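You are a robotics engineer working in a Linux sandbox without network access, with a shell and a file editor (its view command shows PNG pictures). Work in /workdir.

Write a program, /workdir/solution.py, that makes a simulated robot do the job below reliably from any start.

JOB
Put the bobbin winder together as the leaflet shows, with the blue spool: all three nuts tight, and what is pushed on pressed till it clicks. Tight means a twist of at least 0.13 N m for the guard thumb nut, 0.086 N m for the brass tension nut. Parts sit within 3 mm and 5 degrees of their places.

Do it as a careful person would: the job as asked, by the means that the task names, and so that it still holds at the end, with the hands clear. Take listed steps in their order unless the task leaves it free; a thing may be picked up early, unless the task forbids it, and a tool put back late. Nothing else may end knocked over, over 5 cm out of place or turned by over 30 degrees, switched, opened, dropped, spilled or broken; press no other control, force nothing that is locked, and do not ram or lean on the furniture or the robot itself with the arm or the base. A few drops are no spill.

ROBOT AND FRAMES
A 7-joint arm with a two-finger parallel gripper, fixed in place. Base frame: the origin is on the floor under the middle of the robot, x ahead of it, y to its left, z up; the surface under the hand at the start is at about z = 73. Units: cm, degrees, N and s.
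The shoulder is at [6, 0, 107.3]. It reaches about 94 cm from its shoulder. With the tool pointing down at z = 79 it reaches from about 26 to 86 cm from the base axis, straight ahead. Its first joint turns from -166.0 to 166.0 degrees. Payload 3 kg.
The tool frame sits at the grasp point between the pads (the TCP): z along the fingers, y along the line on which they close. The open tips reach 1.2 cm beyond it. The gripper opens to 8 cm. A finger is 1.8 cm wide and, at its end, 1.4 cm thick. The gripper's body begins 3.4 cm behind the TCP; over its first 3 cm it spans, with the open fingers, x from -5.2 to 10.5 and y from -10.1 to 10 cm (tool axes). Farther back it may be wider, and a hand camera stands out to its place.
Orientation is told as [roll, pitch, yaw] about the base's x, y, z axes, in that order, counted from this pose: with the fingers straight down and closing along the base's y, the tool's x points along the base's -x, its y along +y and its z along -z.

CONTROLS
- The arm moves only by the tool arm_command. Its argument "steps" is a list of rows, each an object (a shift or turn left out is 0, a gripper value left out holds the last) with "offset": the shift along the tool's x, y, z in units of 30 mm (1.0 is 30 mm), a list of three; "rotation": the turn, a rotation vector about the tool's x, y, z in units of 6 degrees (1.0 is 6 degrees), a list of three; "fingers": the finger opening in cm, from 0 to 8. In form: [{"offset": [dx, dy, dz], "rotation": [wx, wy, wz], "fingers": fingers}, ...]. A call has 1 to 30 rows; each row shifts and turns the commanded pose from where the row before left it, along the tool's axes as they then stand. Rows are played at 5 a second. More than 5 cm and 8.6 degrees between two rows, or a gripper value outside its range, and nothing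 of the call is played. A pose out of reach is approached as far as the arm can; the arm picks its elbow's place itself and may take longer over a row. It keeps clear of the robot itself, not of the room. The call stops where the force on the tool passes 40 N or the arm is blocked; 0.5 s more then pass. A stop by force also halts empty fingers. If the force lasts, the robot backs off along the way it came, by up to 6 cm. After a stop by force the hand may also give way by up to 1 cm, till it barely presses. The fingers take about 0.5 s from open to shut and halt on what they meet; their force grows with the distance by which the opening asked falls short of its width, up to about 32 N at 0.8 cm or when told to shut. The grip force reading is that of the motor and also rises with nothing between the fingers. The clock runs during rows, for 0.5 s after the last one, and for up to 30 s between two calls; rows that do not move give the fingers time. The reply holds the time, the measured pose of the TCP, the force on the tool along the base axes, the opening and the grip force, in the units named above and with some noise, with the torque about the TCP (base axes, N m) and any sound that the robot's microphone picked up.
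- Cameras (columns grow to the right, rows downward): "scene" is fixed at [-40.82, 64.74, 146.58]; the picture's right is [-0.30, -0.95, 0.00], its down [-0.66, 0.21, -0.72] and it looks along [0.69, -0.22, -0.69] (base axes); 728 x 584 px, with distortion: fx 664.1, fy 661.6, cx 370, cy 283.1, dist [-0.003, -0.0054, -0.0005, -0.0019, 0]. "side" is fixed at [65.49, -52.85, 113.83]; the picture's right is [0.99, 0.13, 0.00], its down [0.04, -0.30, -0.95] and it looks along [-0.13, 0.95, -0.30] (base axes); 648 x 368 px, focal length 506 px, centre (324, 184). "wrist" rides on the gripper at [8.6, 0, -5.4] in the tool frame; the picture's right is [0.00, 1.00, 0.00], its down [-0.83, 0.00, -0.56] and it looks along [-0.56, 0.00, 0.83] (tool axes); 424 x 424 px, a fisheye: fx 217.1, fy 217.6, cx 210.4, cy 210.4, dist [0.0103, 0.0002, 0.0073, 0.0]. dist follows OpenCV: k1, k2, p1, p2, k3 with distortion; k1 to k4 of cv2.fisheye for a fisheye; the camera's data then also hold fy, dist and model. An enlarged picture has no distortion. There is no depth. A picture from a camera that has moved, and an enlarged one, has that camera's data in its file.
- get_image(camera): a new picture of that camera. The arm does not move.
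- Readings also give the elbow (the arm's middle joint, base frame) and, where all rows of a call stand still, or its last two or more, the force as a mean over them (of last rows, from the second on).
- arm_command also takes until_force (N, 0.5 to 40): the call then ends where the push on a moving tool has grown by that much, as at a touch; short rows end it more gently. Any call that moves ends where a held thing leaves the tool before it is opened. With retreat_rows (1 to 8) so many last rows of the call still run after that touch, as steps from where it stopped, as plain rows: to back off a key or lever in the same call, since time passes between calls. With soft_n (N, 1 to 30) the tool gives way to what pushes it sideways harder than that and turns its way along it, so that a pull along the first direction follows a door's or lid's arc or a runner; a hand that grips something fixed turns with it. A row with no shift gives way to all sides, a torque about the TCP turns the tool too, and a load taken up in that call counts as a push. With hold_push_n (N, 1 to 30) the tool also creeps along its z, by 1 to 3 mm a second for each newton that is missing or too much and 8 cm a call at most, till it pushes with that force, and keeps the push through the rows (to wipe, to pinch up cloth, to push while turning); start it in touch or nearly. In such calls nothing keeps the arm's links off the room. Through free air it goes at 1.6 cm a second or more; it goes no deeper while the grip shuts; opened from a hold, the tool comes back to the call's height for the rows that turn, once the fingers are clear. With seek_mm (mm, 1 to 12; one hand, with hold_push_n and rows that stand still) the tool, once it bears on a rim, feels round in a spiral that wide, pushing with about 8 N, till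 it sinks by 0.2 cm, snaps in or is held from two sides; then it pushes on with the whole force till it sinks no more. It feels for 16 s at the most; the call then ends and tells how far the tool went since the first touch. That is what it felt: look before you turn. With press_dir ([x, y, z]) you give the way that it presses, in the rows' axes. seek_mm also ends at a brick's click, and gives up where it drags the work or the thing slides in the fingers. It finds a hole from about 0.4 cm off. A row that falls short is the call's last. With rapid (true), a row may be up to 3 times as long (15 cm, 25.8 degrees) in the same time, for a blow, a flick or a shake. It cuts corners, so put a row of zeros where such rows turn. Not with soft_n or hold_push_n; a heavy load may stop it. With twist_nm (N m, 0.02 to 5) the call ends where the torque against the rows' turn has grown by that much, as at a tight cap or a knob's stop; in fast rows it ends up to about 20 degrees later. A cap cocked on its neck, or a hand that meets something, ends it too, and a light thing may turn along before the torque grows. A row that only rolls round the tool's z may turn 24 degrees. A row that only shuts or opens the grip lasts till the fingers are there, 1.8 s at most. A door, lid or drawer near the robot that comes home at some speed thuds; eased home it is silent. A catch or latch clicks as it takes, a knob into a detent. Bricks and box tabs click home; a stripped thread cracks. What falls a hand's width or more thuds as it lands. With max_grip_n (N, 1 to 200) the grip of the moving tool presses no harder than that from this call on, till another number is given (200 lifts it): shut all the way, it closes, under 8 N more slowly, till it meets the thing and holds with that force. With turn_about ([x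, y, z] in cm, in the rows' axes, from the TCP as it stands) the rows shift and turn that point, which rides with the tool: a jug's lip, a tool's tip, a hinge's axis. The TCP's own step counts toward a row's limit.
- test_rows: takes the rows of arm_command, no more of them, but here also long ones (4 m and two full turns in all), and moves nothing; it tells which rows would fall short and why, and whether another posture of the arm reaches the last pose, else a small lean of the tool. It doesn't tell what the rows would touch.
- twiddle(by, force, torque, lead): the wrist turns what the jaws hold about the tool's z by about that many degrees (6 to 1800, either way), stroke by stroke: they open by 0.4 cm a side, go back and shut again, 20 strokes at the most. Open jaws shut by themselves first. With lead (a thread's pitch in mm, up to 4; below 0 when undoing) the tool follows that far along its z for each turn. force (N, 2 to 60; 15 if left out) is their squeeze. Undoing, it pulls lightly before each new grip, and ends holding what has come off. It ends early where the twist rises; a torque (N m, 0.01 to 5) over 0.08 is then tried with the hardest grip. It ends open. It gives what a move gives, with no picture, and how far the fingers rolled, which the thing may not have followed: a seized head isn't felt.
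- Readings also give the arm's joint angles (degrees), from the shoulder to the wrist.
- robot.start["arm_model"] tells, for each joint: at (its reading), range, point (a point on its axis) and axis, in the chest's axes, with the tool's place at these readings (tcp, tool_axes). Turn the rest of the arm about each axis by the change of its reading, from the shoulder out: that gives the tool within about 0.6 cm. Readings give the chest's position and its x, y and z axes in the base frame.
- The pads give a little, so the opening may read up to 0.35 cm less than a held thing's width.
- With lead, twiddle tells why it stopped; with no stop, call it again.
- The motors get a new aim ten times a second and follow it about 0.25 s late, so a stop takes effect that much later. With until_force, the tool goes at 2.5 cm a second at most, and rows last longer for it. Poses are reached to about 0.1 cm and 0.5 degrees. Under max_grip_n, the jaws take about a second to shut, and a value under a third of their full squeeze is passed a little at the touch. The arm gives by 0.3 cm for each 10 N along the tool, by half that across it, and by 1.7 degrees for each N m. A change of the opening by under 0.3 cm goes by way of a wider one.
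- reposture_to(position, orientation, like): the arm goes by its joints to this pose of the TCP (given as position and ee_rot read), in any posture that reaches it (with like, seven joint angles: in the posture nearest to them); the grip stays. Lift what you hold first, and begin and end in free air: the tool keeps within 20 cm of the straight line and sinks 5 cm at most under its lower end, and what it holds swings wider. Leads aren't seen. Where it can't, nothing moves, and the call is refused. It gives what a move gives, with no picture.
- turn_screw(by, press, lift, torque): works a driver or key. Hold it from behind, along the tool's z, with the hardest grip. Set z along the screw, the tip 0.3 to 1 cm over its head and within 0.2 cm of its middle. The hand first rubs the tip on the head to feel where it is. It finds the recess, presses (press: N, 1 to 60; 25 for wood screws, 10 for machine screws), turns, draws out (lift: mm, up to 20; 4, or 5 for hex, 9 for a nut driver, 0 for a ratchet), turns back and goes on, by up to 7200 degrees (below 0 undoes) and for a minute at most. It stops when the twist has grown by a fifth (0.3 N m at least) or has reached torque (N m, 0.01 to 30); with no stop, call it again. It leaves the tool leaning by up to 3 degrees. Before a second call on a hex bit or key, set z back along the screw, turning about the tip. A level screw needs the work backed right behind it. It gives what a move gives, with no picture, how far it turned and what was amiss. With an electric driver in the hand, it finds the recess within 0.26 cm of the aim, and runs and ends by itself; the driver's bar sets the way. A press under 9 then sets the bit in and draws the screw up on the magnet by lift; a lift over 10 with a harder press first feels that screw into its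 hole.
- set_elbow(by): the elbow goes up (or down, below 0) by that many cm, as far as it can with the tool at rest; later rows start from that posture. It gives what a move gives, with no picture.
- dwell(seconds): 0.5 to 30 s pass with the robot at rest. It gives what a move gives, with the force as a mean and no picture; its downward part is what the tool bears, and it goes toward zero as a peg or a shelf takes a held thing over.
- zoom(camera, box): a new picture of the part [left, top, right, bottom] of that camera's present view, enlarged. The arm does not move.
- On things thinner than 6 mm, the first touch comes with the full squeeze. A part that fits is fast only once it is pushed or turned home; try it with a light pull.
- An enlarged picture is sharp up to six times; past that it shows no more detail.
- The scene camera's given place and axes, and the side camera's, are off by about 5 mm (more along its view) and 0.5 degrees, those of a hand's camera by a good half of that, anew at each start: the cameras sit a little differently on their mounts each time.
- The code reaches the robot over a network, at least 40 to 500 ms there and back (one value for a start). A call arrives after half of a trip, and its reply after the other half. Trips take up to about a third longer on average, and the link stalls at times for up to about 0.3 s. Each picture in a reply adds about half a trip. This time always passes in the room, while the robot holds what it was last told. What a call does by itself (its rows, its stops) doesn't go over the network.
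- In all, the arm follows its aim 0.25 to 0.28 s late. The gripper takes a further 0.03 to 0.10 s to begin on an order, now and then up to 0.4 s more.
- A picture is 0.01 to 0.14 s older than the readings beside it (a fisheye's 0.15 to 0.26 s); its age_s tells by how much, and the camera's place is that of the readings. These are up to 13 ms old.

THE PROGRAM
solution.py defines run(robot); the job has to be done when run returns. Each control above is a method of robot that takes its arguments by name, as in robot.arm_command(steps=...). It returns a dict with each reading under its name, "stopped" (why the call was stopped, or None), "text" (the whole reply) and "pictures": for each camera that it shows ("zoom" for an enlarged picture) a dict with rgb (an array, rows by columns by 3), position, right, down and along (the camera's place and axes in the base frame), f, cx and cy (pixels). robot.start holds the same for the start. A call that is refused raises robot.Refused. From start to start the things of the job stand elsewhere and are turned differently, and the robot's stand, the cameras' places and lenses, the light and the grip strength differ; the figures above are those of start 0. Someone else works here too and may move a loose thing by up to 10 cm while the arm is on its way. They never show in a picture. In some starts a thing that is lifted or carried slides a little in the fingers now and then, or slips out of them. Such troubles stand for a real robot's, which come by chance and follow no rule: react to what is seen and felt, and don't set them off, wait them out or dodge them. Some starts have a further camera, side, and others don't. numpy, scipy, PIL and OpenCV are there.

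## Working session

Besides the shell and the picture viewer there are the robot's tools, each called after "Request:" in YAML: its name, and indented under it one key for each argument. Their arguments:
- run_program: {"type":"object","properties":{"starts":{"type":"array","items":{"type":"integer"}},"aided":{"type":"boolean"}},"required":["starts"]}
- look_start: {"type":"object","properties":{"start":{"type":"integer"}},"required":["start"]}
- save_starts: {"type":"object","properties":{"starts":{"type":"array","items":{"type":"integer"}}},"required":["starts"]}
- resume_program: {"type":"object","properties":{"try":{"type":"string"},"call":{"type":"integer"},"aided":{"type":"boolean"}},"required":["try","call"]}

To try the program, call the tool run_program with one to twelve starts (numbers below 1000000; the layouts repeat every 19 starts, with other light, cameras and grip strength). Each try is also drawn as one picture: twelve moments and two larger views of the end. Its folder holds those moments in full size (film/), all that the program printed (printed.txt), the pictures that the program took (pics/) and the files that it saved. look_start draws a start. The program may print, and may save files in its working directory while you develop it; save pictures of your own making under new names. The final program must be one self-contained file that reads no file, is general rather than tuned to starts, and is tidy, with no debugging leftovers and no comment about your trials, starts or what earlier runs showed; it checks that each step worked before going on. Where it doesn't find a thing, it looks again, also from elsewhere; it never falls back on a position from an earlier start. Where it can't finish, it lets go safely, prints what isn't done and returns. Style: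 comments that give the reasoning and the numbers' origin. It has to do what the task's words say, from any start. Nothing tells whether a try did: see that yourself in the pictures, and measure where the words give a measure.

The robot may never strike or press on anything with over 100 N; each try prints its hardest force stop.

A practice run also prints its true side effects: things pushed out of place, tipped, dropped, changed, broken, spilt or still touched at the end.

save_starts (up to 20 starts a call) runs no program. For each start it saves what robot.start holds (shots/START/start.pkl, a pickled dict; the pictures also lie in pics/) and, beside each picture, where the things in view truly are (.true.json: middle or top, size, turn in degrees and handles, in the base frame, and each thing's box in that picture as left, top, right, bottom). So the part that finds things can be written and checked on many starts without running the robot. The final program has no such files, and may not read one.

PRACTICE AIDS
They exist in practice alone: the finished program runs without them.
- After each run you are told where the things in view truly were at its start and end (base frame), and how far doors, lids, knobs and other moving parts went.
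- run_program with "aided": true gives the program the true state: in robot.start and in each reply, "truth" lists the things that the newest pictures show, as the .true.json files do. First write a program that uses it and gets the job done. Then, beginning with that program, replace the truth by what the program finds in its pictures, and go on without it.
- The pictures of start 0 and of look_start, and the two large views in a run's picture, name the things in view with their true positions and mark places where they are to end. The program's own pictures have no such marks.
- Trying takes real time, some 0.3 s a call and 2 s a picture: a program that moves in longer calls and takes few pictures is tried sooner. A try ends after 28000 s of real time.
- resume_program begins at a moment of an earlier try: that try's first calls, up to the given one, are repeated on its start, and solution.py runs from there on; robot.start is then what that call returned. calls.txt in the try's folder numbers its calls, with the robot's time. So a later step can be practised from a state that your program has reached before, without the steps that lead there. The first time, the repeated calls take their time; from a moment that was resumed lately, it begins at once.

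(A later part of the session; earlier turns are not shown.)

```bash
cd /workdir && wc -l src/*.py && cat src/a_geometry.py src/b_shapes.py src/d_things.py
```

```text
   123 src/a_geometry.py
   149 src/b_shapes.py
   257 src/c_vision.py
   137 src/d_things.py
   170 src/e_arm.py
   110 src/f_room.py
   108 src/g_search.py
   249 src/h_parts.py
   250 src/i_plans.py
   212 src/j_scout.py
   245 src/k_hands.py
   208 src/l_job.py
  2218 total
import collections
import contextlib
import functools
import itertools

import cv2
import numpy as np
from scipy.optimize import linear_sum_assignment
from scipy.spatial.transform import Rotation

cv2.setNumThreads(1)

# ----------------------------------------------------------------------------------------------
# Geometry. Lengths are in cm and angles in degrees throughout.
# ----------------------------------------------------------------------------------------------

X, Y, Z = np.eye(3)
SHOULDER = np.array([6.0, 0.0, 107.3])
TOOL_DOWN = np.diag([-1.0, 1.0, -1.0])      # the tool's axes at roll = pitch = yaw = 0


def norm(v):
    return float(np.linalg.norm(v))


def unit(v):
    return np.asarray(v, float) / max(norm(v), 1e-12)


def flat(v):
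    return np.asarray(v, float) * (1, 1, 0)


def heading(angle):
    return np.array([np.cos(np.radians(angle)), np.sin(np.radians(angle)), 0.0])


def bearing(v):
    return float(np.degrees(np.arctan2(v[1], v[0])))


def wrap(angle, middle=0.0, period=360.0):
    return (angle - middle + period / 2) % period - period / 2 + middle


def angle_between(a, b):
    return float(np.degrees(np.arccos(np.clip(unit(a) @ unit(b), -1, 1))))


def cross(a, b):
    """np.cross along the last axis, without its overhead."""
    return a[..., [1, 2, 0]] * b[..., [2, 0, 1]] - a[..., [2, 0, 1]] * b[..., [1, 2, 0]]


def turn(vector):
    """The rotation matrix of a rotation vector."""
    return cv2.Rodrigues(np.radians(np.asarray(vector, float)))[0]


def turn_vector(matrix):
    return Rotation.from_matrix(matrix).as_rotvec(degrees=True)


def swing(a, b):
    """The shortest rotation that takes direction a to direction b."""
    axis = cross(unit(a), unit(b))
    if norm(axis) < 1e-9:
        axis = cross(unit(a), X if abs(unit(a)[0]) < 0.9 else Y)
    return turn(unit(axis) * angle_between(a, b))


def azimuth(point):
    """The direction in which a point lies from the shoulder."""
    return bearing(point - SHOULDER)


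def radius(point):
    return norm(flat(point - SHOULDER))


class Pose:
    """A place p and axes R; pose * pose chains two frames and pose(points) carries points out."""

    def __init__(self, p=(0, 0, 0), R=np.eye(3)):
        self.p, self.R = np.array(p, float), np.array(R, float)

    def __call__(self, points):
        return np.asarray(points, float) @ self.R.T + self.p

    def __mul__(self, other):
        return Pose(self(other.p), self.R @ other.R)

    def local(self, points):
        return (np.asarray(points, float) - self.p) @ self.R

    def inverse(self):
        return Pose(-self.p @ self.R, self.R.T)

    def shifted(self, by):
        return Pose(self.p + by, self.R)

    def turned(self, vector, about=None):
        """This pose turned by a rotation vector (outer axes) about a point, by default its own."""
        about, R = self.p if about is None else about, turn(vector)
        return Pose(about + R @ (self.p - about), R @ self.R)

    @property
    def axis(self):
        return self.R[:, 2]

    @property
    def tilt(self):
        return angle_between(self.axis, Z)

    @property
    def yaw(self):
        return bearing(self.R[:, 0])


def standing(p, yaw=0.0):
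    return Pose(p, turn(Z * yaw))


class Shape:
    """A thing's form in its own frame, z up: round pieces, boxes and the holes in their faces.

    pieces: (x, y, bottom, top, radius at the bottom, radius at the top)
    boxes:  (x, y, bottom, top, half length, half width)
    holes:  (x, y, z, radius, +1 in an upper face or -1 in a lower one)
    loop:   (z, radius, the wire's radius) of a wire ring that stands on the axis, in the xz plane
    """

    def __init__(self, pieces=(), boxes=(), holes=(), loop=None, spacing=0.16):
        self.pieces = np.array(pieces, float).reshape(-1, 6)
        self.boxes = np.array(boxes, float).reshape(-1, 6)
        self.holes = np.array(holes, float).reshape(-1, 5)
        self.bounds, self.wire = self.pieces, None
        if loop:        # it hides next to nothing, but it is in the hand's way like a round piece
            z, r, thickness = loop
            points, tangents = circle(0, 0, 0, r, spacing / 2)
            self.wire = points[:, [0, 2, 1]] + Z * z, tangents[:, [0, 2, 1]], thickness
            self.bounds = np.vstack([self.pieces, (0, 0, z - r - thickness, z + r + thickness, r, r)])
        solids = np.vstack([self.bounds, self.boxes])
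        self.bottom, self.top = solids[:, 2].min(), solids[:, 3].max()
        self.radius = max([np.hypot(x, y) + max(a, b) for x, y, _, _, a, b in self.pieces]
                          + [np.hypot(abs(x) + a, abs(y) + b) for x, y, _, _, a, b in self.boxes])
        self.middle = Z * (self.bottom + self.top) / 2
        self.squat = self.top - self.bottom < 2.8 * self.radius
        self.size = float(np.hypot(self.radius, (self.top - self.bottom) / 2))

        ring = np.array([heading(a) for a in range(0, 360, 18)])
        hulls = [np.vstack([(x, y, z0) + r0 * ring, (x, y, z1) + r1 * ring]) for x, y, z0, z1, r0, r1 in self.pieces]
        hulls += [np.array(list(itertools.product((x - a, x + a), (y - b, y + b), (z0, z1))))
                  for x, y, z0, z1, a, b in self.boxes]
        hulls += [self.wire[0]] if loop else []
        self.corners, self.splits = np.vstack(hulls), np.cumsum([len(hull) for hull in hulls[:-1]], dtype=int)

        rims = {(x, y, z, r) for x, y, z0, z1, r0, r1 in self.pieces for z, r in ((z0, r0), (z1, r1))}
        lines = [(*circle(*rim, spacing), 0) for rim in sorted(rims)]
        lines += [(*circle(x, y, z, r, spacing / 2), side) for x, y, z, r, side in self.holes]
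        lines += [(*box_edges(*box, 3 * spacing), 0) for box in self.boxes]
        self.points = np.vstack([line[0] for line in lines])
        self.tangents = np.vstack([line[1] for line in lines])
        self.sides = np.concatenate([np.full(len(line[0]), line[2]) for line in lines])

        # The flanks' outlines depend on the eye, so only their heights and radii are laid out here.
        flanks = []
        for x, y, z0, z1, r0, r1 in self.pieces:
            count = int((z1 - z0) / spacing)
            flanks += [(x, y, z0 + s * (z1 - z0), r0 + s * (r1 - r0), (r1 - r0) / (z1 - z0), side)
                       for s in (np.arange(count) + 0.5) / max(count, 1) for side in (-1, 1)]
        self.flanks = np.array(flanks).reshape(-1, 6)

    def edges(self, eye):
        """Points and tangents of the lines that an eye (in this frame) sees."""
        x, y, z, r, slope, side = self.flanks.T
        dx, dy = eye[0] - x, eye[1] - y
        grazing = (r + slope * (eye[2] - z)) / np.maximum(np.hypot(dx, dy), 1e-6)
        a = np.arctan2(dy, dx) + side * np.arccos(np.clip(grazing, -1, 1))
        outline = np.stack([x + r * np.cos(a), y + r * np.sin(a), z], 1)
        along = np.stack([slope * np.cos(a), slope * np.sin(a), np.ones_like(a)], 1)
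        keep = np.abs(grazing) < 1
        facing = self.sides * (eye[2] - self.points[:, 2]) >= 0
        points = np.vstack([self.points[facing], outline[keep]])
        tangents = np.vstack([self.tangents[facing], along[keep]])
        if self.wire:
            middle, along, thickness = self.wire
            aside = cross(along, eye - middle)
            aside *= thickness / np.linalg.norm(aside, axis=1, keepdims=True)
            points, tangents = np.vstack([points, middle + aside, middle - aside]), np.vstack([tangents, along, along])
        seen = ~self.hides(points, eye)
        return points[seen], tangents[seen]

    def hides(self, points, eye, grow=-0.012):
        """Which points this shape hides from the eye; shrunk a little, it spares its own surface."""
        ray = eye - points
        ray = np.where(np.abs(ray) < 1e-9, 1e-9, ray)
        hidden = np.zeros(len(points), bool)

        def slab(k, low, high):
            a, b = (low - points[:, k:k + 1]) / ray[:, k:k + 1], (high - points[:, k:k + 1]) / ray[:, k:k + 1]
            return np.minimum(a, b), np.maximum(a, b)

        if len(self.pieces):
            x, y, z0, z1, r0, r1 = self.pieces.T
            enter, leave = slab(2, z0 - grow / 4, z1 + grow / 4)
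            enter, leave = np.maximum(enter, 0), np.minimum(leave, 1)
            dx, dy, u, v = points[:, :1] - x, points[:, 1:2] - y, ray[:, :1], ray[:, 1:2]
            t = np.clip(-(dx * u + dy * v) / (u * u + v * v), enter, leave)
            r = r0 + (r1 - r0) * np.clip((points[:, 2:] + t * ray[:, 2:] - z0) / (z1 - z0), 0, 1)
            hidden |= ((enter < leave) & (np.hypot(dx + t * u, dy + t * v) < r + grow)).any(1)
        if len(self.boxes):
            x, y, z0, z1, a, b = self.boxes.T
            spans = [slab(0, x - a - grow, x + a + grow), slab(1, y - b - grow, y + b + grow),
                     slab(2, z0 - grow, z1 + grow)]
            enter = np.maximum(np.max([s[0] for s in spans], 0), 0)
            hidden |= (enter < np.minimum(np.min([s[1] for s in spans], 0), 1)).any(1)
        return hidden

    def distance(self, points):
        """How far points (in this frame) are outside the shape; below 0 inside it."""
        px, py, pz = (points[..., k, None] for k in range(3))
        nearest = np.full(points.shape[:-1], np.inf)
        if len(self.bounds):
            x, y, z0, z1, r0, r1 = self.bounds.T
            out = [np.hypot(px - x, py - y) - np.maximum(r0, r1), np.maximum(z0 - pz, pz - z1)]
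            nearest = np.minimum(nearest, corner_distance(out).min(-1))
        if len(self.boxes):
            x, y, z0, z1, a, b = self.boxes.T
            out = [np.abs(px - x) - a, np.abs(py - y) - b, np.maximum(z0 - pz, pz - z1)]
            nearest = np.minimum(nearest, corner_distance(out).min(-1))
        return nearest

    def lowest(self, pose):
        """The height of the shape's lowest point at a pose."""
        return float(pose(self.corners)[:, 2].min())


def corner_distance(outside):
    """The distance from a solid, given how far a point is outside each of its square faces."""
    worst = np.maximum.reduce(outside)
    return np.where(worst > 0, np.sqrt(sum(np.maximum(d, 0) ** 2 for d in outside)), worst)


def circle(x, y, z, r, spacing):
    a = np.linspace(0, 2 * np.pi, max(10, int(2 * np.pi * r / spacing)), endpoint=False)
    return (np.stack([x + r * np.cos(a), y + r * np.sin(a), np.full_like(a, z)], 1),
            np.stack([-np.sin(a), np.cos(a), np.zeros_like(a)], 1))


def box_edges(x, y, z0, z1, a, b, spacing):
    middle, half = np.array([x, y, (z0 + z1) / 2]), np.array([a, b, (z1 - z0) / 2])
    points, tangents = [], []
    for k, s, t in itertools.product(range(3), (-1, 1), (-1, 1)):
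        count = max(1, int(2 * half[k] / spacing))
        edge = np.tile(np.roll([0.0, s, t], k), (count, 1))
        edge[:, k] = (2 * np.arange(count) + 1) / count - 1
        points.append(middle + edge * half)
        tangents.append(np.tile(np.eye(3)[k], (count, 1)))
    return np.vstack(points), np.vstack(tangents)


def lathe(*steps, at=(0.0, 0.0), start=0.0):
    """Round pieces stacked on each other; a step is (top, radius) or (top, radius, top radius)."""
    tops = [start] + [step[0] for step in steps]
    return [(*at, bottom, step[0], step[1], step[-1]) for bottom, step in zip(tops, steps)]


def bore(r, bottom, top):
    return [(0, 0, top, r, 1), (0, 0, bottom, r, -1)]


# ----------------------------------------------------------------------------------------------
# The things. Their sizes were measured by fitting these shapes to enlarged wrist pictures.
# ----------------------------------------------------------------------------------------------

TABLE = 73.0                        # the table's height as the task gives it
BODY_SIZE, BODY_HEIGHT = (12.5, 7.0), 4.2

# Places on the body, from the middle of its top; x runs to the right as the leaflet's view from above has it.
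SPOOL_BOSS, POST_BOSS, TENSION_STUD = (-8.5, 3.0), (0.5, -4.5), (-6.0, -4.2)
PULLEY_PIN, WHEEL_PIN, KNOB_PIN = (2.5, 3.0), (6.07, 3.0), (7.5, -4.2)
GUARD_STUDS = (0.0, 3.0), (10.2, 3.0)


def stud(top):
    return (top - 0.1, 0.3), (top, 0.3, 0.2)


def pin(top):
    return (top - 0.25, 0.3), (top, 0.3, 0.12)


FITTINGS = dict(
    pieces=(lathe((1.3, 0.9), at=SPOOL_BOSS) + lathe((1.3, 0.9), at=POST_BOSS)
            + lathe(*stud(3.0), at=GUARD_STUDS[0]) + lathe(*stud(3.0), at=GUARD_STUDS[1])
            + lathe((0.2, 0.465), *pin(1.33), at=PULLEY_PIN) + lathe((0.2, 0.57), *pin(1.77), at=WHEEL_PIN)
            + lathe((0.2, 0.59), *pin(1.33), at=KNOB_PIN) + lathe((0.78, 0.9), *stud(4.0), at=TENSION_STUD)),
    holes=[(*SPOOL_BOSS, 1.3, 0.445, 1), (*POST_BOSS, 1.3, 0.445, 1)])
BODY = Shape(**FITTINGS, boxes=[(0, 0, -BODY_HEIGHT, 0, *BODY_SIZE)])
# The case's edges are rounded, so exact fits go by the fittings alone.
BODY_TOP = Shape(**FITTINGS, spacing=0.12)

PULLEY = Shape(lathe((1.2, 1.0)), holes=bore(0.33, 0, 1.2))
WHEEL = Shape(lathe((1.0, 2.45), (2.6, 0.7), *pin(3.9)), holes=[(0, 0, 1.0, 2.1, 1)])
GUARD = Shape(boxes=[(0, 0, 0, 1.9, 6.3, 2.9)],
              holes=[(-5.1, 0, 1.9, 0.365, 1), (5.1, 0, 1.9, 0.365, 1), (0.97, 0, 1.9, 0.83, 1)])
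THUMB_NUT = Shape(lathe((0.3, 0.7), (1.3, 1.1)), holes=bore(0.335, 0, 1.3))
POST = Shape(lathe((0.29, 0.19, 0.3), (1.3, 0.3), (3.48, 0.595), start=0.08), loop=(4.16, 0.49, 0.08))
KNOB = Shape(lathe((1.75, 1.38, 1.3)))
BOBBIN = Shape(lathe((0.1, 1.25), (1.0, 0.46), (1.1, 1.25)), holes=bore(0.32, 0, 1.1))
DISC = Shape(lathe((0.28, 1.3), start=0.12), holes=bore(0.36, 0, 0.4))
SPRING = Shape(lathe((1.4, 0.74), start=0.08), holes=bore(0.35, 0, 1.4))
BRASS_NUT = Shape(lathe((0.3, 0.7), (1.3, 1.3)), holes=bore(0.335, 0, 1.3))
SPOOL_PIN = Shape(lathe((0.17, 0.17, 0.27), (1.2, 0.27), (2.06, 0.89), *pin(9.19)))
FELT = Shape(lathe((0.4, 2.0)), holes=bore(0.38, 0, 0.4))
SPOOL = Shape(lathe((0.17, 1.7), (5.03, 1.62), (5.2, 1.7)), holes=bore(0.36, 0, 5.2))
CAP = Shape(lathe((0.3, 1.6), (1.6, 0.8)), holes=bore(0.33, 0, 1.6))
SPIGOTS = POST, SPOOL_PIN            # these stand in a hole; all other parts go over a pin or stud

TABLE_SIZE = (61.0, 25.0)           # half the table's length, and half the depth of its near part
LEAFLET = Shape(boxes=[(0, 0.1, 0, 30.2, 21.0, 0.1)], spacing=0.2)
LEAFLET_LEAN = Pose((0, 0, 0), turn(-30 * X))

# The two boards, from the middle of their tops: the left has shouldered pegs and a socket, the right a socket.
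BOARD_SIZE, BOARD_HEIGHT = (13.5, 14.5), 0.8
BOARD = Shape(boxes=[(0, 0, -BOARD_HEIGHT, 0, *BOARD_SIZE)], spacing=0.2)
PEGS, PEG_SHOULDER = [(10.0, -10.5), (4.0, -10.5), (0.0, -1.0)], 0.8
SOCKETS, SOCKET_FLOOR = [(9.0, -1.0), (8.5, 9.0)], 0.2
SOCKET = Shape(lathe((1.4, 1.19)), holes=[(0, 0, 1.4, 0.355, 1)])
BOARDS = [Shape(lathe((1.4, 1.19), at=SOCKETS[0]) + lathe((0.5, 0.26), at=(-2.5, -10.5))
                + [piece for peg in PEGS for piece in lathe((PEG_SHOULDER, 0.7), (1.3, 0.26), at=peg)], BOARD.boxes),
          Shape(lathe((1.4, 1.19), at=SOCKETS[1]), BOARD.boxes)]


TIP, PAD = 1.2, 2.1                 # how far the fingers reach beyond the TCP, and the length of their pads


class Kind:
    """A kind of part. The pads hold it between the heights `band`, where it is `width` across, with the
    fingertips down to the height `tips`. `symmetry` counts the turns about its axis at which it looks
    the same (0 for a round part), and `shades` bounds its brightness beside the wood's."""

    def __init__(self, name, shape, colour, band, width, tips, symmetry=0, reversible=False, shades=(-9, 9)):
        self.name, self.shape, self.colour, self.shades = name, shape, colour, shades
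        self.band, self.width, self.tips = band, width, tips
        self.symmetry, self.reversible = symmetry, reversible
        self.pivot = (max(band[0], tips) + min(band[1], tips + PAD)) / 2      # the middle of what the pads cover


# The fingertips end about 0.25 cm short of what lies under them, where a part is taken and where it goes.
KINDS = {kind.name: kind for kind in (
    Kind('drive wheel', WHEEL, 'grey', (1.0, 2.6), 1.4, 1.25),
    Kind('motor pulley', PULLEY, 'brass', (0.0, 1.2), 2.0, 0.25, reversible=True),
    Kind('wheel guard', GUARD, 'teal', (0.0, 1.9), 5.8, 0.3, symmetry=1),
    Kind('thumb nut', THUMB_NUT, 'grey', (0.3, 1.3), 2.25, 0.3, shades=(-9, -0.25)),
    Kind('guide post', POST, 'grey', (1.25, 3.5), 1.2, 1.55, symmetry=2),
    Kind('speed knob', KNOB, 'red', (0.0, 1.75), 2.76, 0.3),
    Kind('bobbin', BOBBIN, 'grey', (0.0, 1.1), 2.5, 0.15, reversible=True),
    Kind('tension disc', DISC, 'grey', (0.0, 0.4), 2.6, -0.3, reversible=True),
    Kind('spring', SPRING, 'grey', (0.0, 1.4), 1.5, 0.25, reversible=True),
    Kind('brass nut', BRASS_NUT, 'brass', (0.3, 1.3), 2.65, 0.3),
    Kind('spool pin', SPOOL_PIN, 'grey', (2.2, 8.9), 0.6, 4.9),
    Kind('felt pad', FELT, 'red', (0.0, 0.4), 4.0, -0.3, reversible=True),
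    Kind('blue spool', SPOOL, 'blue', (0.2, 5.0), 3.3, 2.4, reversible=True),
    Kind('spool cap', CAP, 'grey', (0.3, 1.6), 1.6, 0.5, shades=(0.1, 9)),
    Kind('green spool', SPOOL, 'green', (0.2, 5.0), 3.3, 2.4, reversible=True))}


class Step:
    """A part's place on the body. It meets its pin, stud or hole at height `entry` and ends at `z`. Where the
    pin would meet the palm, the hand lets go `short` of that, and the part slides down the rest by itself."""

    def __init__(self, name, at, z, entry, clicks=False, torque=0.0, on=None, short=0.0):
        self.kind, self.seat, self.depth = KINDS[name], Pose((*at, z)), entry - z - short
        self.clicks, self.torque, self.on, self.short = clicks, torque, on, short


# The leaflet's steps in order. The heights are the sums of the sizes above.
STEPS = [
    Step('drive wheel', WHEEL_PIN, 0.2, 1.77),
    Step('motor pulley', PULLEY_PIN, 0.2, 1.33, clicks=True),
    Step('wheel guard', (5.1, 3.0), 0.0, 4.1),
    Step('thumb nut', GUARD_STUDS[0], 1.9, 3.0, torque=0.13),
    Step('thumb nut', GUARD_STUDS[1], 1.9, 3.0, torque=0.13),
    Step('guide post', POST_BOSS, 0.05, 1.3, clicks=True),
    Step('speed knob', KNOB_PIN, 0.2, 1.33, clicks=True),
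    Step('bobbin', WHEEL_PIN, 2.8, 4.1, clicks=True, on='drive wheel'),
    Step('tension disc', TENSION_STUD, 0.78, 4.0),
    Step('tension disc', TENSION_STUD, 1.18, 4.0),
    Step('spring', TENSION_STUD, 1.58, 4.0),
    Step('brass nut', TENSION_STUD, 2.98, 4.0, torque=0.086),
    Step('spool pin', SPOOL_BOSS, 0.1, 1.3, clicks=True),
    Step('felt pad', SPOOL_BOSS, 2.3, 9.3, on='spool pin', short=3.3),
    Step('blue spool', SPOOL_BOSS, 2.7, 9.3, on='spool pin'),
    Step('spool cap', SPOOL_BOSS, 7.9, 9.3, clicks=True, on='spool pin'),
]


class Thing:
    def __init__(self, kind, pose=None):
        self.kind, self.shape, self.pose = kind, kind.shape, pose
        self.lost = pose is None        # then `pose`, if any, is where it was last seen

    @property
    def middle(self):
        return self.pose(self.shape.middle)
```

```bash
cd /workdir && cat src/c_vision.py src/e_arm.py
```

```text
# ----------------------------------------------------------------------------------------------
# Fitting shapes to the edges in the wrist camera's pictures.
# ----------------------------------------------------------------------------------------------

class Lens:
    """The wrist camera on its mount. `error` is how it truly sits, relative to its given place."""

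    def __init__(self, picture, tool):
        self.data = {key: picture[key] for key in ('f', 'fy', 'cx', 'cy', 'dist')}
        self.side = picture['rgb'].shape[0]
        self.given = tool.inverse() * camera_pose(picture)
        self.error = Pose()
        self.wood = np.zeros(2, np.float32)     # the table's tint under this camera's colour cast

    @property
    def mount(self):
        return self.given * self.error

    def box(self, point, half):
        """The zoom box that shows `half` cm round a point given in the camera's frame."""
        angle = np.degrees(np.arcsin(min(half / norm(point), 0.7)))
        rim = np.array([turn(axis * angle) @ point for axis in (-Y, X, Y, -X)])
        rim = rim[:, :2] / np.maximum(rim[:, 2:], 1.0)
        c = self.data
        matrix = np.array([[c['f'], 0, c['cx']], [0, c['fy'], c['cy']], [0, 0, 1]])
        uv = cv2.fisheye.distortPoints(rim[None], matrix, np.asarray(c['dist'], float))[0]
        low = np.clip(np.round([uv[0, 0], uv[1, 1]]), 0, self.side - 24)
        high = np.clip(np.round([uv[2, 0], uv[3, 1]]), low + 24, self.side)
        return [int(v) for v in (*low, *high)]


def camera_pose(picture):
    axes = np.stack([picture['right'], picture['down'], picture['along']], 1)
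    u, _, v = np.linalg.svd(axes)
    return Pose(picture['position'], u @ v)


class View:
    """An enlarged wrist picture, which has no distortion, and where it was taken from."""

    def __init__(self, picture, lens, gap):
        self.rgb, self.lens, self.gap = picture['rgb'], lens, gap
        self.f, self.centre = picture['f'], np.array([picture['cx'], picture['cy']])
        self.given = camera_pose(picture)
        self.tool = self.given * lens.given.inverse()
        self.blockers = []          # (shape, pose) of what is known to stand in the way
        self._placed = None, None

    @property
    def camera(self):
        if self._placed[0] is not self.lens.error:
            self._placed = self.lens.error, self.given * self.lens.error
        return self._placed[1]

    def smooth(self):
        return cv2.GaussianBlur(self.rgb.astype(np.float32), (0, 0), 0.7)

    def tint(self):
        return tints(self.smooth) - self.lens.wood

    def shade(self):
        """The log of each pixel's brightness over that of the wood round it."""
        level = np.log(self.smooth.mean(2) + DARK)
        wood = (off_wood(self.tint) < 0.08).astype(np.float32)
        size = (int(self.scale(self.on_plane(np.array(level.shape) / 2, TABLE)) * 2.5) * 2 + 1,) * 2
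        usual = (level * wood).sum() / max(wood.sum(), 1.0)
        return level - (cv2.blur(level * wood, size) + 0.01 * usual) / (cv2.blur(wood, size) + 0.01)

    def foreign(self):
        """From 0 to 1, how plainly each pixel shows something other than wood. Polished steel mirrors
        the wood's tint, but is much darker or brighter than a shadow or the grain makes it."""
        return np.clip(np.maximum((off_wood(self.tint) - 0.07) / 0.1, (np.abs(self.shade) - 0.22) / 0.2), 0, 1)

    def project(self, points):
        q = self.camera.local(points)
        return self.centre + self.f * q[..., :2] / np.maximum(q[..., 2:], 0.1)

    def rays(self, uv):
        q = (np.asarray(uv, float) - self.centre) / self.f
        return np.concatenate([q, np.ones_like(q[..., :1])], -1) @ self.camera.R.T

    def on_plane(self, uv, z):
        rays, eye = self.rays(uv), self.camera.p
        return eye + rays * (z - eye[2]) / np.minimum(rays[..., 2:], -1e-3)

    def scale(self, point):
        """Pixels to the cm at a point."""
        return self.f / max(self.camera.local(point)[2], 0.1)

    def inside(self, uv, margin=2):
        return ((uv >= margin) & (uv <= np.array(self.rgb.shape[1::-1]) - 1 - margin)).all(-1)

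    def blocked(self, points):
        """Which points the fingers or a known thing hide."""
        eye, hidden = self.camera.p, np.zeros(len(points), bool)
        if not len(points):
            return hidden
        middle = points.mean(0)
        ray, spread = eye - middle, np.linalg.norm(points - middle, axis=1).max()
        for shape, pose in [(finger_shape(self.gap), self.tool), *self.blockers]:
            to = pose(shape.middle) - middle
            if norm(to - ray * min(max(to @ ray / (ray @ ray), 0.0), 1.0)) < spread + shape.size:
                hidden |= shape.hides(pose.local(points), pose.local(eye), -0.03)
        return hidden

    def silhouette(self, shape, pose, corner=(0, 0), size=None, zoom=1.0):
        """The mask of the pixels that a shape covers, in the whole picture or in a scaled window of it."""
        mask = np.zeros(size or self.rgb.shape[:2], np.uint8)
        uv = np.clip((self.project(pose(shape.corners)) - corner + 0.5) * zoom - 0.5, -2000, 2000)
        for hull in np.split(np.int32(uv * 16), shape.splits):
            cv2.fillConvexPoly(mask, cv2.convexHull(hull), 1, shift=4)
        return mask

    def colours(self, uv):
        uv = np.asarray(uv, np.float32).reshape(len(uv), -1, 2)
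        return cv2.remap(self.smooth, uv, None, cv2.INTER_LINEAR, borderMode=cv2.BORDER_REPLICATE)

    def outline(self, shape, pose):
        """The shape's visible edge points: in space, in the picture, and their normals there."""
        points, tangents = shape.edges(pose.local(self.camera.p))
        points, tangents = pose(points), tangents @ pose.R.T
        uv = self.project(points)
        along = self.project(points + 0.01 * tangents) - uv
        length = np.linalg.norm(along, axis=1)
        # A line that points at the camera has no direction in the picture.
        keep = self.inside(uv) & (length > 0.002 * self.scale(pose.p))
        keep[keep] = ~self.blocked(points[keep])
        normals = along[keep][:, ::-1] * (1, -1) / length[keep, None]
        return points[keep], uv[keep], normals

    def edge_offsets(self, uv, normals, reach):
        """For each point, the offset along its normal to the likeliest edge, and that edge's
        strength from 0 to 1."""
        steps = np.arange(-int(np.ceil(reach)) - 2, int(np.ceil(reach)) + 3)
        line = uv[:, None] + steps[:, None] * normals[:, None]
        aside = 1.5 * normals[:, None, ::-1] * (1, -1)
        profile = (self.colours(line - aside) + self.colours(line) + self.colours(line + aside)) / 3
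        slope = (profile[:, 2:] - profile[:, :-2]) / 2 / (profile.mean(1, keepdims=True) + DARK)
        contrast = np.linalg.norm(slope @ CONTRAST.T, axis=2)
        before, here, after = contrast[:, :-2], contrast[:, 1:-1], contrast[:, 2:]
        strength = here ** 2 / (here ** 2 + FAINT ** 2) * ((here >= before) & (here > after))
        liking = np.sqrt(here) * strength * np.exp(-0.5 * (steps[2:-2] / reach) ** 2 * 2)
        rows, best = np.arange(len(uv)), liking.argmax(1)
        a, b, c = before[rows, best], here[rows, best], after[rows, best]
        return steps[2:-2][best] + np.clip((a - c) / (2 * (a - 2 * b + c) - 1e-9), -0.5, 0.5), strength[rows, best]


DARK = 10.0         # grey levels added before dividing by brightness, so that grain in the dark isn't an edge
FAINT = 0.015       # the relative change per pixel of an edge that counts half; wood grain stays below it
# Brightness and two colour differences; colour counts double because shadows hardly change it.
CONTRAST = np.array([[0.33, 0.34, 0.33], [1.4, -1.4, 0.0], [0.0, -1.2, 1.2]], np.float32)


def tints(rgb):
    """Log ratios of red to blue (warmth) and of both to green (purple); shadows leave them alone."""
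    r, g, b = np.moveaxis(np.log(rgb + DARK / 2), -1, 0)
    return np.stack([r - b, r + b - 2 * g], -1)


BOARD_TINT = np.array([0.2, -0.07], np.float32)     # the boards' darkest grain, counted from the table's tint


def off_wood(tint):
    """How far tints are from the range between the table's and the boards'."""
    along = np.clip(tint @ BOARD_TINT / (BOARD_TINT @ BOARD_TINT), 0, 1)
    return np.linalg.norm(tint - along[..., None] * BOARD_TINT, axis=-1)


def edge_equations(view, shape, pose, reach):
    """One equation for each edge point: gradient . shift of the point = offset, with a weight."""
    points, uv, normals = view.outline(shape, pose)
    if not len(points):
        return np.zeros((0, 3)), np.zeros((0, 3)), np.zeros(0), np.zeros(0)
    offsets, strength = view.edge_offsets(uv, normals, reach)
    camera = view.camera
    q = camera.local(points)
    gradient = np.column_stack([normals, -(normals * q[:, :2]).sum(1) / q[:, 2]]) * view.f / q[:, 2:]
    return points, gradient @ camera.R.T, offsets, strength


def robust_step(jacobian, offsets, strength, scale, stiffness, pull):
    """Least squares that shrugs off stray edges; `stiffness` ties the step to `pull`."""
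    step = np.zeros(jacobian.shape[1])
    for tolerance in (2 * scale, scale, scale):
        weight = strength / (1 + ((offsets - jacobian @ step) / tolerance) ** 2) ** 2
        weighted = jacobian.T * weight / max(scale, 1.0) ** 2
        step = np.linalg.solve(weighted @ jacobian + np.diag(stiffness), weighted @ offsets + stiffness * pull)
    return step


FREE = (1.0, 1.0, 1.0, 20.0, 20.0, 20.0)        # how far a fit may go: shifts and turns, in base axes
UPRIGHT = (1.0, 1.0, 1.0, 1e-3, 1e-3, 20.0)
RESTING = (1.0, 1.0, 1e-4, 1e-3, 1e-3, 20.0)


def fit(views, shape, pose, freedom=FREE, reach=0.2):
    """The pose near the given one at which the shape's edges lie on the pictures' edges."""
    start, stiffness = pose, 1 / np.square(freedom)
    pixels = reach * max(view.scale(pose.p) for view in views)
    for width in [*np.geomspace(max(pixels, 2.5), 2.5, 5), 2.0]:
        parts = [edge_equations(view, shape, pose, width) for view in views]
        points, gradient, offsets, strength = (np.concatenate(part) for part in zip(*parts))
        middle = pose(shape.middle)
        jacobian = np.hstack([gradient, np.radians(cross(points - middle, gradient))])
        pull = np.concatenate([start(shape.middle) - middle, turn_vector(start.R @ pose.R.T)])
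        step = robust_step(jacobian, offsets, strength, width / 3, stiffness, pull)
        pose = pose.turned(step[3:], middle).shifted(step[:3])
    return pose


def agreement(views, shape, pose):
    """The share of the shape's edges that the pictures bear out, and how many were in sight. An edge
    counts within about a pixel, or within 0.2 mm in a picture that is sharper than the shapes are true."""
    marks = []
    for view in views:
        tolerance = max(1.2, 0.02 * view.scale(pose.p))
        _, _, offsets, strength = edge_equations(view, shape, pose, tolerance / 0.6)
        marks += list(strength * np.exp(-0.5 * (offsets / tolerance) ** 2))
    return float(sum(marks) / max(len(marks), 1)), len(marks)


def calibrate(views, shape, pose, reaches):
    """Fits an upright shape and the camera's error on its mount together. The views have to differ
    in the hand's turn and lean, since only that tells the one from the other."""
    lens = views[0].lens
    stiffness = 1 / np.square([2, 2, 2, 1e-3, 1e-3, 20, 0.3, 0.3, 0.3, 0.4, 0.4, 0.4])
    for reach in reaches:
        rows = []
        for view in views:
            width = max(reach * view.scale(pose.p), 2.0)
            points, gradient, offsets, strength = edge_equations(view, shape, pose, width)
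            camera = view.camera
            jacobian = np.hstack([gradient, np.radians(cross(points - pose.p, gradient)), -gradient @ camera.R,
                                  -np.radians(cross(points - camera.p, gradient)) @ camera.R])
            rows.append((jacobian * 2 / width, offsets * 2 / width, strength))
        pull = np.concatenate([np.zeros(6), -lens.error.p, -turn_vector(lens.error.R)])
        step = robust_step(*(np.concatenate(part) for part in zip(*rows)), 0.7, stiffness, pull)
        pose = pose.turned(step[3:6]).shifted(step[:3])
        lens.error = lens.error * Pose(step[6:9], turn(step[9:]))
    return pose


def finger_shape(gap, known={}):
    """The two fingers at an opening, in the tool's frame."""
    gap = round(gap, 2)
    if gap not in known:
        # The task's 1.8 cm by 1.4 cm at the end; the thicker part behind it as the side camera shows it.
        steps = [(0.0, 1.45, -0.95, 0.95, 0.9), (1.1, 2.1, -1.7, -0.95, 0.95), (1.3, 2.65, -3.8, -1.7, 1.05)]
        known[gap] = Shape(boxes=[(0, side * (gap + a + b) / 2, z0, z1, half, (b - a) / 2)
                                  for a, b, z0, z1, half in steps for side in (-1, 1)], spacing=1.0)
    return known[gap]


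# ----------------------------------------------------------------------------------------------
# Moving the arm.
# ----------------------------------------------------------------------------------------------

ROW_SHIFT, ROW_TURN = 4.5, 8.0      # a little under the 5 cm and 8.6 degrees that a row may have
ROWS_A_CALL = 30
# Joint 7 ends at -209 and 119 degrees and reads about azimuth - yaw, so the hand's yaw counted
# from the arm's direction (its twist) can run from -119 to 209. Near the ends the arm swings its elbow aside.
TWIST_RANGE = (-105.0, 195.0)


class Stuck(Exception):
    """An attempt didn't work; the message says why."""


class Missing(Stuck):
    """A part has been sought everywhere in vain, so there is no point in another attempt."""


def hand_pose(p, yaw, lean=0.0):
    """The tool pointing down at a yaw; `lean` swings the fingers away from the camera's side."""
    return Pose(p, turn(Z * yaw) @ TOOL_DOWN @ turn(-Y * lean))


def posture(tool):
    """The arm's stretch from shoulder to wrist and the hand's twist at a pose, with the elbow up.
    The lengths are those in robot.start['arm_model']: upper arm 32.7, forearm 39.3 with its axis 12 degrees off,
    then 8.8 out to joint 7's axis and 20.7 along it to the TCP."""
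    hub = tool.p - 20.7 * tool.axis - SHOULDER
    forearm, side = unit(hub), unit(cross(Z, hub))
    for _ in range(3):
        out = unit(forearm - (forearm @ tool.axis) * tool.axis)
        wrist = hub - 8.8 * out
        stretch = norm(wrist)
        droop = np.degrees(np.arccos(np.clip((stretch ** 2 + 39.3 ** 2 - 32.7 ** 2) / (2 * stretch * 39.3), -1, 1)))
        forearm = turn((droop + 12.1) * side) @ wrist / stretch
    return stretch, wrap(bearing(-out @ tool.R), np.mean(TWIST_RANGE))


def twist_and_tilt(tool):
    """A tool's orientation as its turn about itself and the rotation vector of its tilt, both from the arm's direction."""
    R = turn(-Z * azimuth(tool.p)) @ tool.R
    tilt = swing(-Z, R[:, 2])
    return wrap(bearing(-(tilt.T @ R)[:, 0]), posture(tool)[1]), turn_vector(tilt)


def within_reach(tool, spare=0.0):
    """A quick guess at whether the arm reaches a pose with some cm to spare; test_rows has the last word."""
    return 27.0 < posture(tool)[0] < 32.7 + 39.3 - spare


def easy_twist(tool):
    return TWIST_RANGE[0] <= posture(tool)[1] <= TWIST_RANGE[1]


def between(a, b, share):
    return Pose(a.p + share * (b.p - a.p), turn(share * turn_vector(b.R @ a.R.T)) @ a.R)


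def straight(a, b, step=ROW_SHIFT):
    """Poses along the straight way from a to b, without a."""
    count = int(max(norm(b.p - a.p) / step, norm(turn_vector(b.R @ a.R.T)) / ROW_TURN)) + 1
    return [between(a, b, s) for s in np.arange(1, count + 1) / count]


def arc(a, b):
    """Poses from a to b round the robot, turning the hand the way that joint 7 allows."""
    ends = [np.array([azimuth(t.p), radius(t.p), t.p[2], twist, *tilt])
            for t in (a, b) for twist, tilt in [twist_and_tilt(t)]]
    ends[1][0] = wrap(ends[1][0], ends[0][0])

    def at(s):
        direction, r, z, twist, *tilt = ends[0] + s * (ends[1] - ends[0])
        return Pose(flat(SHOULDER) + r * heading(direction) + z * Z,
                    turn(Z * direction) @ turn(tilt) @ turn(Z * twist) @ TOOL_DOWN)

    probes = [at(s) for s in np.linspace(0, 1, 13)]
    longest = max(max(norm(v.p - u.p) / ROW_SHIFT, norm(turn_vector(v.R @ u.R.T)) / ROW_TURN)
                  for u, v in zip(probes, probes[1:]))
    count = int(12 * longest) + 1
    return [at(s) for s in np.arange(1, count + 1) / count]


def rows_along(start, poses):
    return [{'offset': (before.local(after.p) / 3).round(6).tolist(),
             'rotation': (turn_vector(before.R.T @ after.R) / 6).round(6).tolist()}
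            for before, after in zip([start, *poses], poses)]


def tool_pose(reading):
    return Pose(reading['position'],
                Rotation.from_euler('xyz', reading['ee_rot'], degrees=True).as_matrix() @ TOOL_DOWN)


class Arm:
    """The robot's controls in terms of poses, with the newest readings."""

    def __init__(self, robot):
        self.robot, self.reading = robot, robot.start
        self.aim = self.tool            # the pose from which the next row counts, as far as it can be told
        self.lens = Lens(robot.start['pictures']['wrist'], self.tool)
        self.clicked = False

    @property
    def tool(self):
        return tool_pose(self.reading)

    @property
    def gap(self):
        return self.reading['finger_gap']

    def command(self, rows, **options):
        """Plays rows. Returns why they were stopped, or None."""
        self.reading = self.robot.arm_command(steps=rows, **options)
        heard = ' '.join(line for line in self.reading['text'].splitlines() if 'heard' in line)
        self.clicked = (self.clicked or 'snap' in heard or 'click' in heard) and 'pop' not in heard
        self.aim = self.tool
        return self.reading['stopped']

    def follow(self, poses, fingers=None, rest=0, fingers_from=0, **options):
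        """Moves through the poses and stands still for `rest` rows; the fingers move at the row
        `fingers_from`. Returns why it stopped, or None."""
        poses = [*poses, *[poses[-1] if poses else self.aim] * rest]
        for first in range(0, len(poses), ROWS_A_CALL):
            part = poses[first:first + ROWS_A_CALL]
            rows = rows_along(self.aim, part)
            if fingers is not None and first <= fingers_from < first + len(rows):
                rows[fingers_from - first]['fingers'] = float(np.clip(fingers, 0, 8))
            if self.command(rows, **options):
                break
            # The arm scatters by about 0.5 mm round its aim at each move, so only half of a small miss is real.
            if norm(self.tool.p - part[-1].p) < 0.25 and not {'soft_n', 'hold_push_n'} & set(options):
                self.aim = between(part[-1], self.tool, 0.5)
        return self.reading['stopped']

    def line(self, goal, step=ROW_SHIFT, **options):
        return self.follow(straight(self.aim, goal, step), **options)

    def roll(self, by, **options):
        """Rolls the tool about itself, clockwise as seen from behind, in rows of up to 24 degrees."""
        count = int(abs(by) / 23.9) + 1
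        return self.command([{'rotation': [0.0, 0.0, float(by) / count / 6]}] * count, **options)

    def raise_elbow(self):
        """An elbow that has swung aside stays there, and the forearm then comes near the leaflet."""
        hub = self.tool((0, 0, -20.7)) - SHOULDER
        if abs((np.array(self.reading['elbow']) - SHOULDER) @ unit(cross(Z, hub))) > 9.0:
            with contextlib.suppress(self.robot.Refused):
                self.reading = self.robot.set_elbow(by=20)
                self.aim = self.tool

    def reaches(self, poses):
        """Whether the robot itself finds a way through the poses; a few long rows stand for them."""
        few = poses[::-1][::len(poses) // ROWS_A_CALL + 1][::-1]
        try:
            return 'every row is in reach' in self.robot.test_rows(steps=rows_along(self.aim, few))['text']
        except self.robot.Refused:      # too long to be tested
            return True

    def look(self, point, half):
        """An enlarged wrist picture that shows `half` cm round a point."""
        box = self.lens.box((self.tool * self.lens.mount).local(point), half)
        return View(self.robot.zoom(camera='wrist', box=box)['pictures']['zoom'], self.lens, self.gap)

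    def viewpoint(self, point, yaw, lean, distance, off_axis=0.0):
        """The tool's pose at which the camera sees a point `off_axis` degrees above its picture's middle."""
        camera = hand_pose((0, 0, 0), yaw, lean) * self.lens.mount
        return hand_pose(point - camera(distance * turn(X * off_axis) @ Z), yaw, lean)
```

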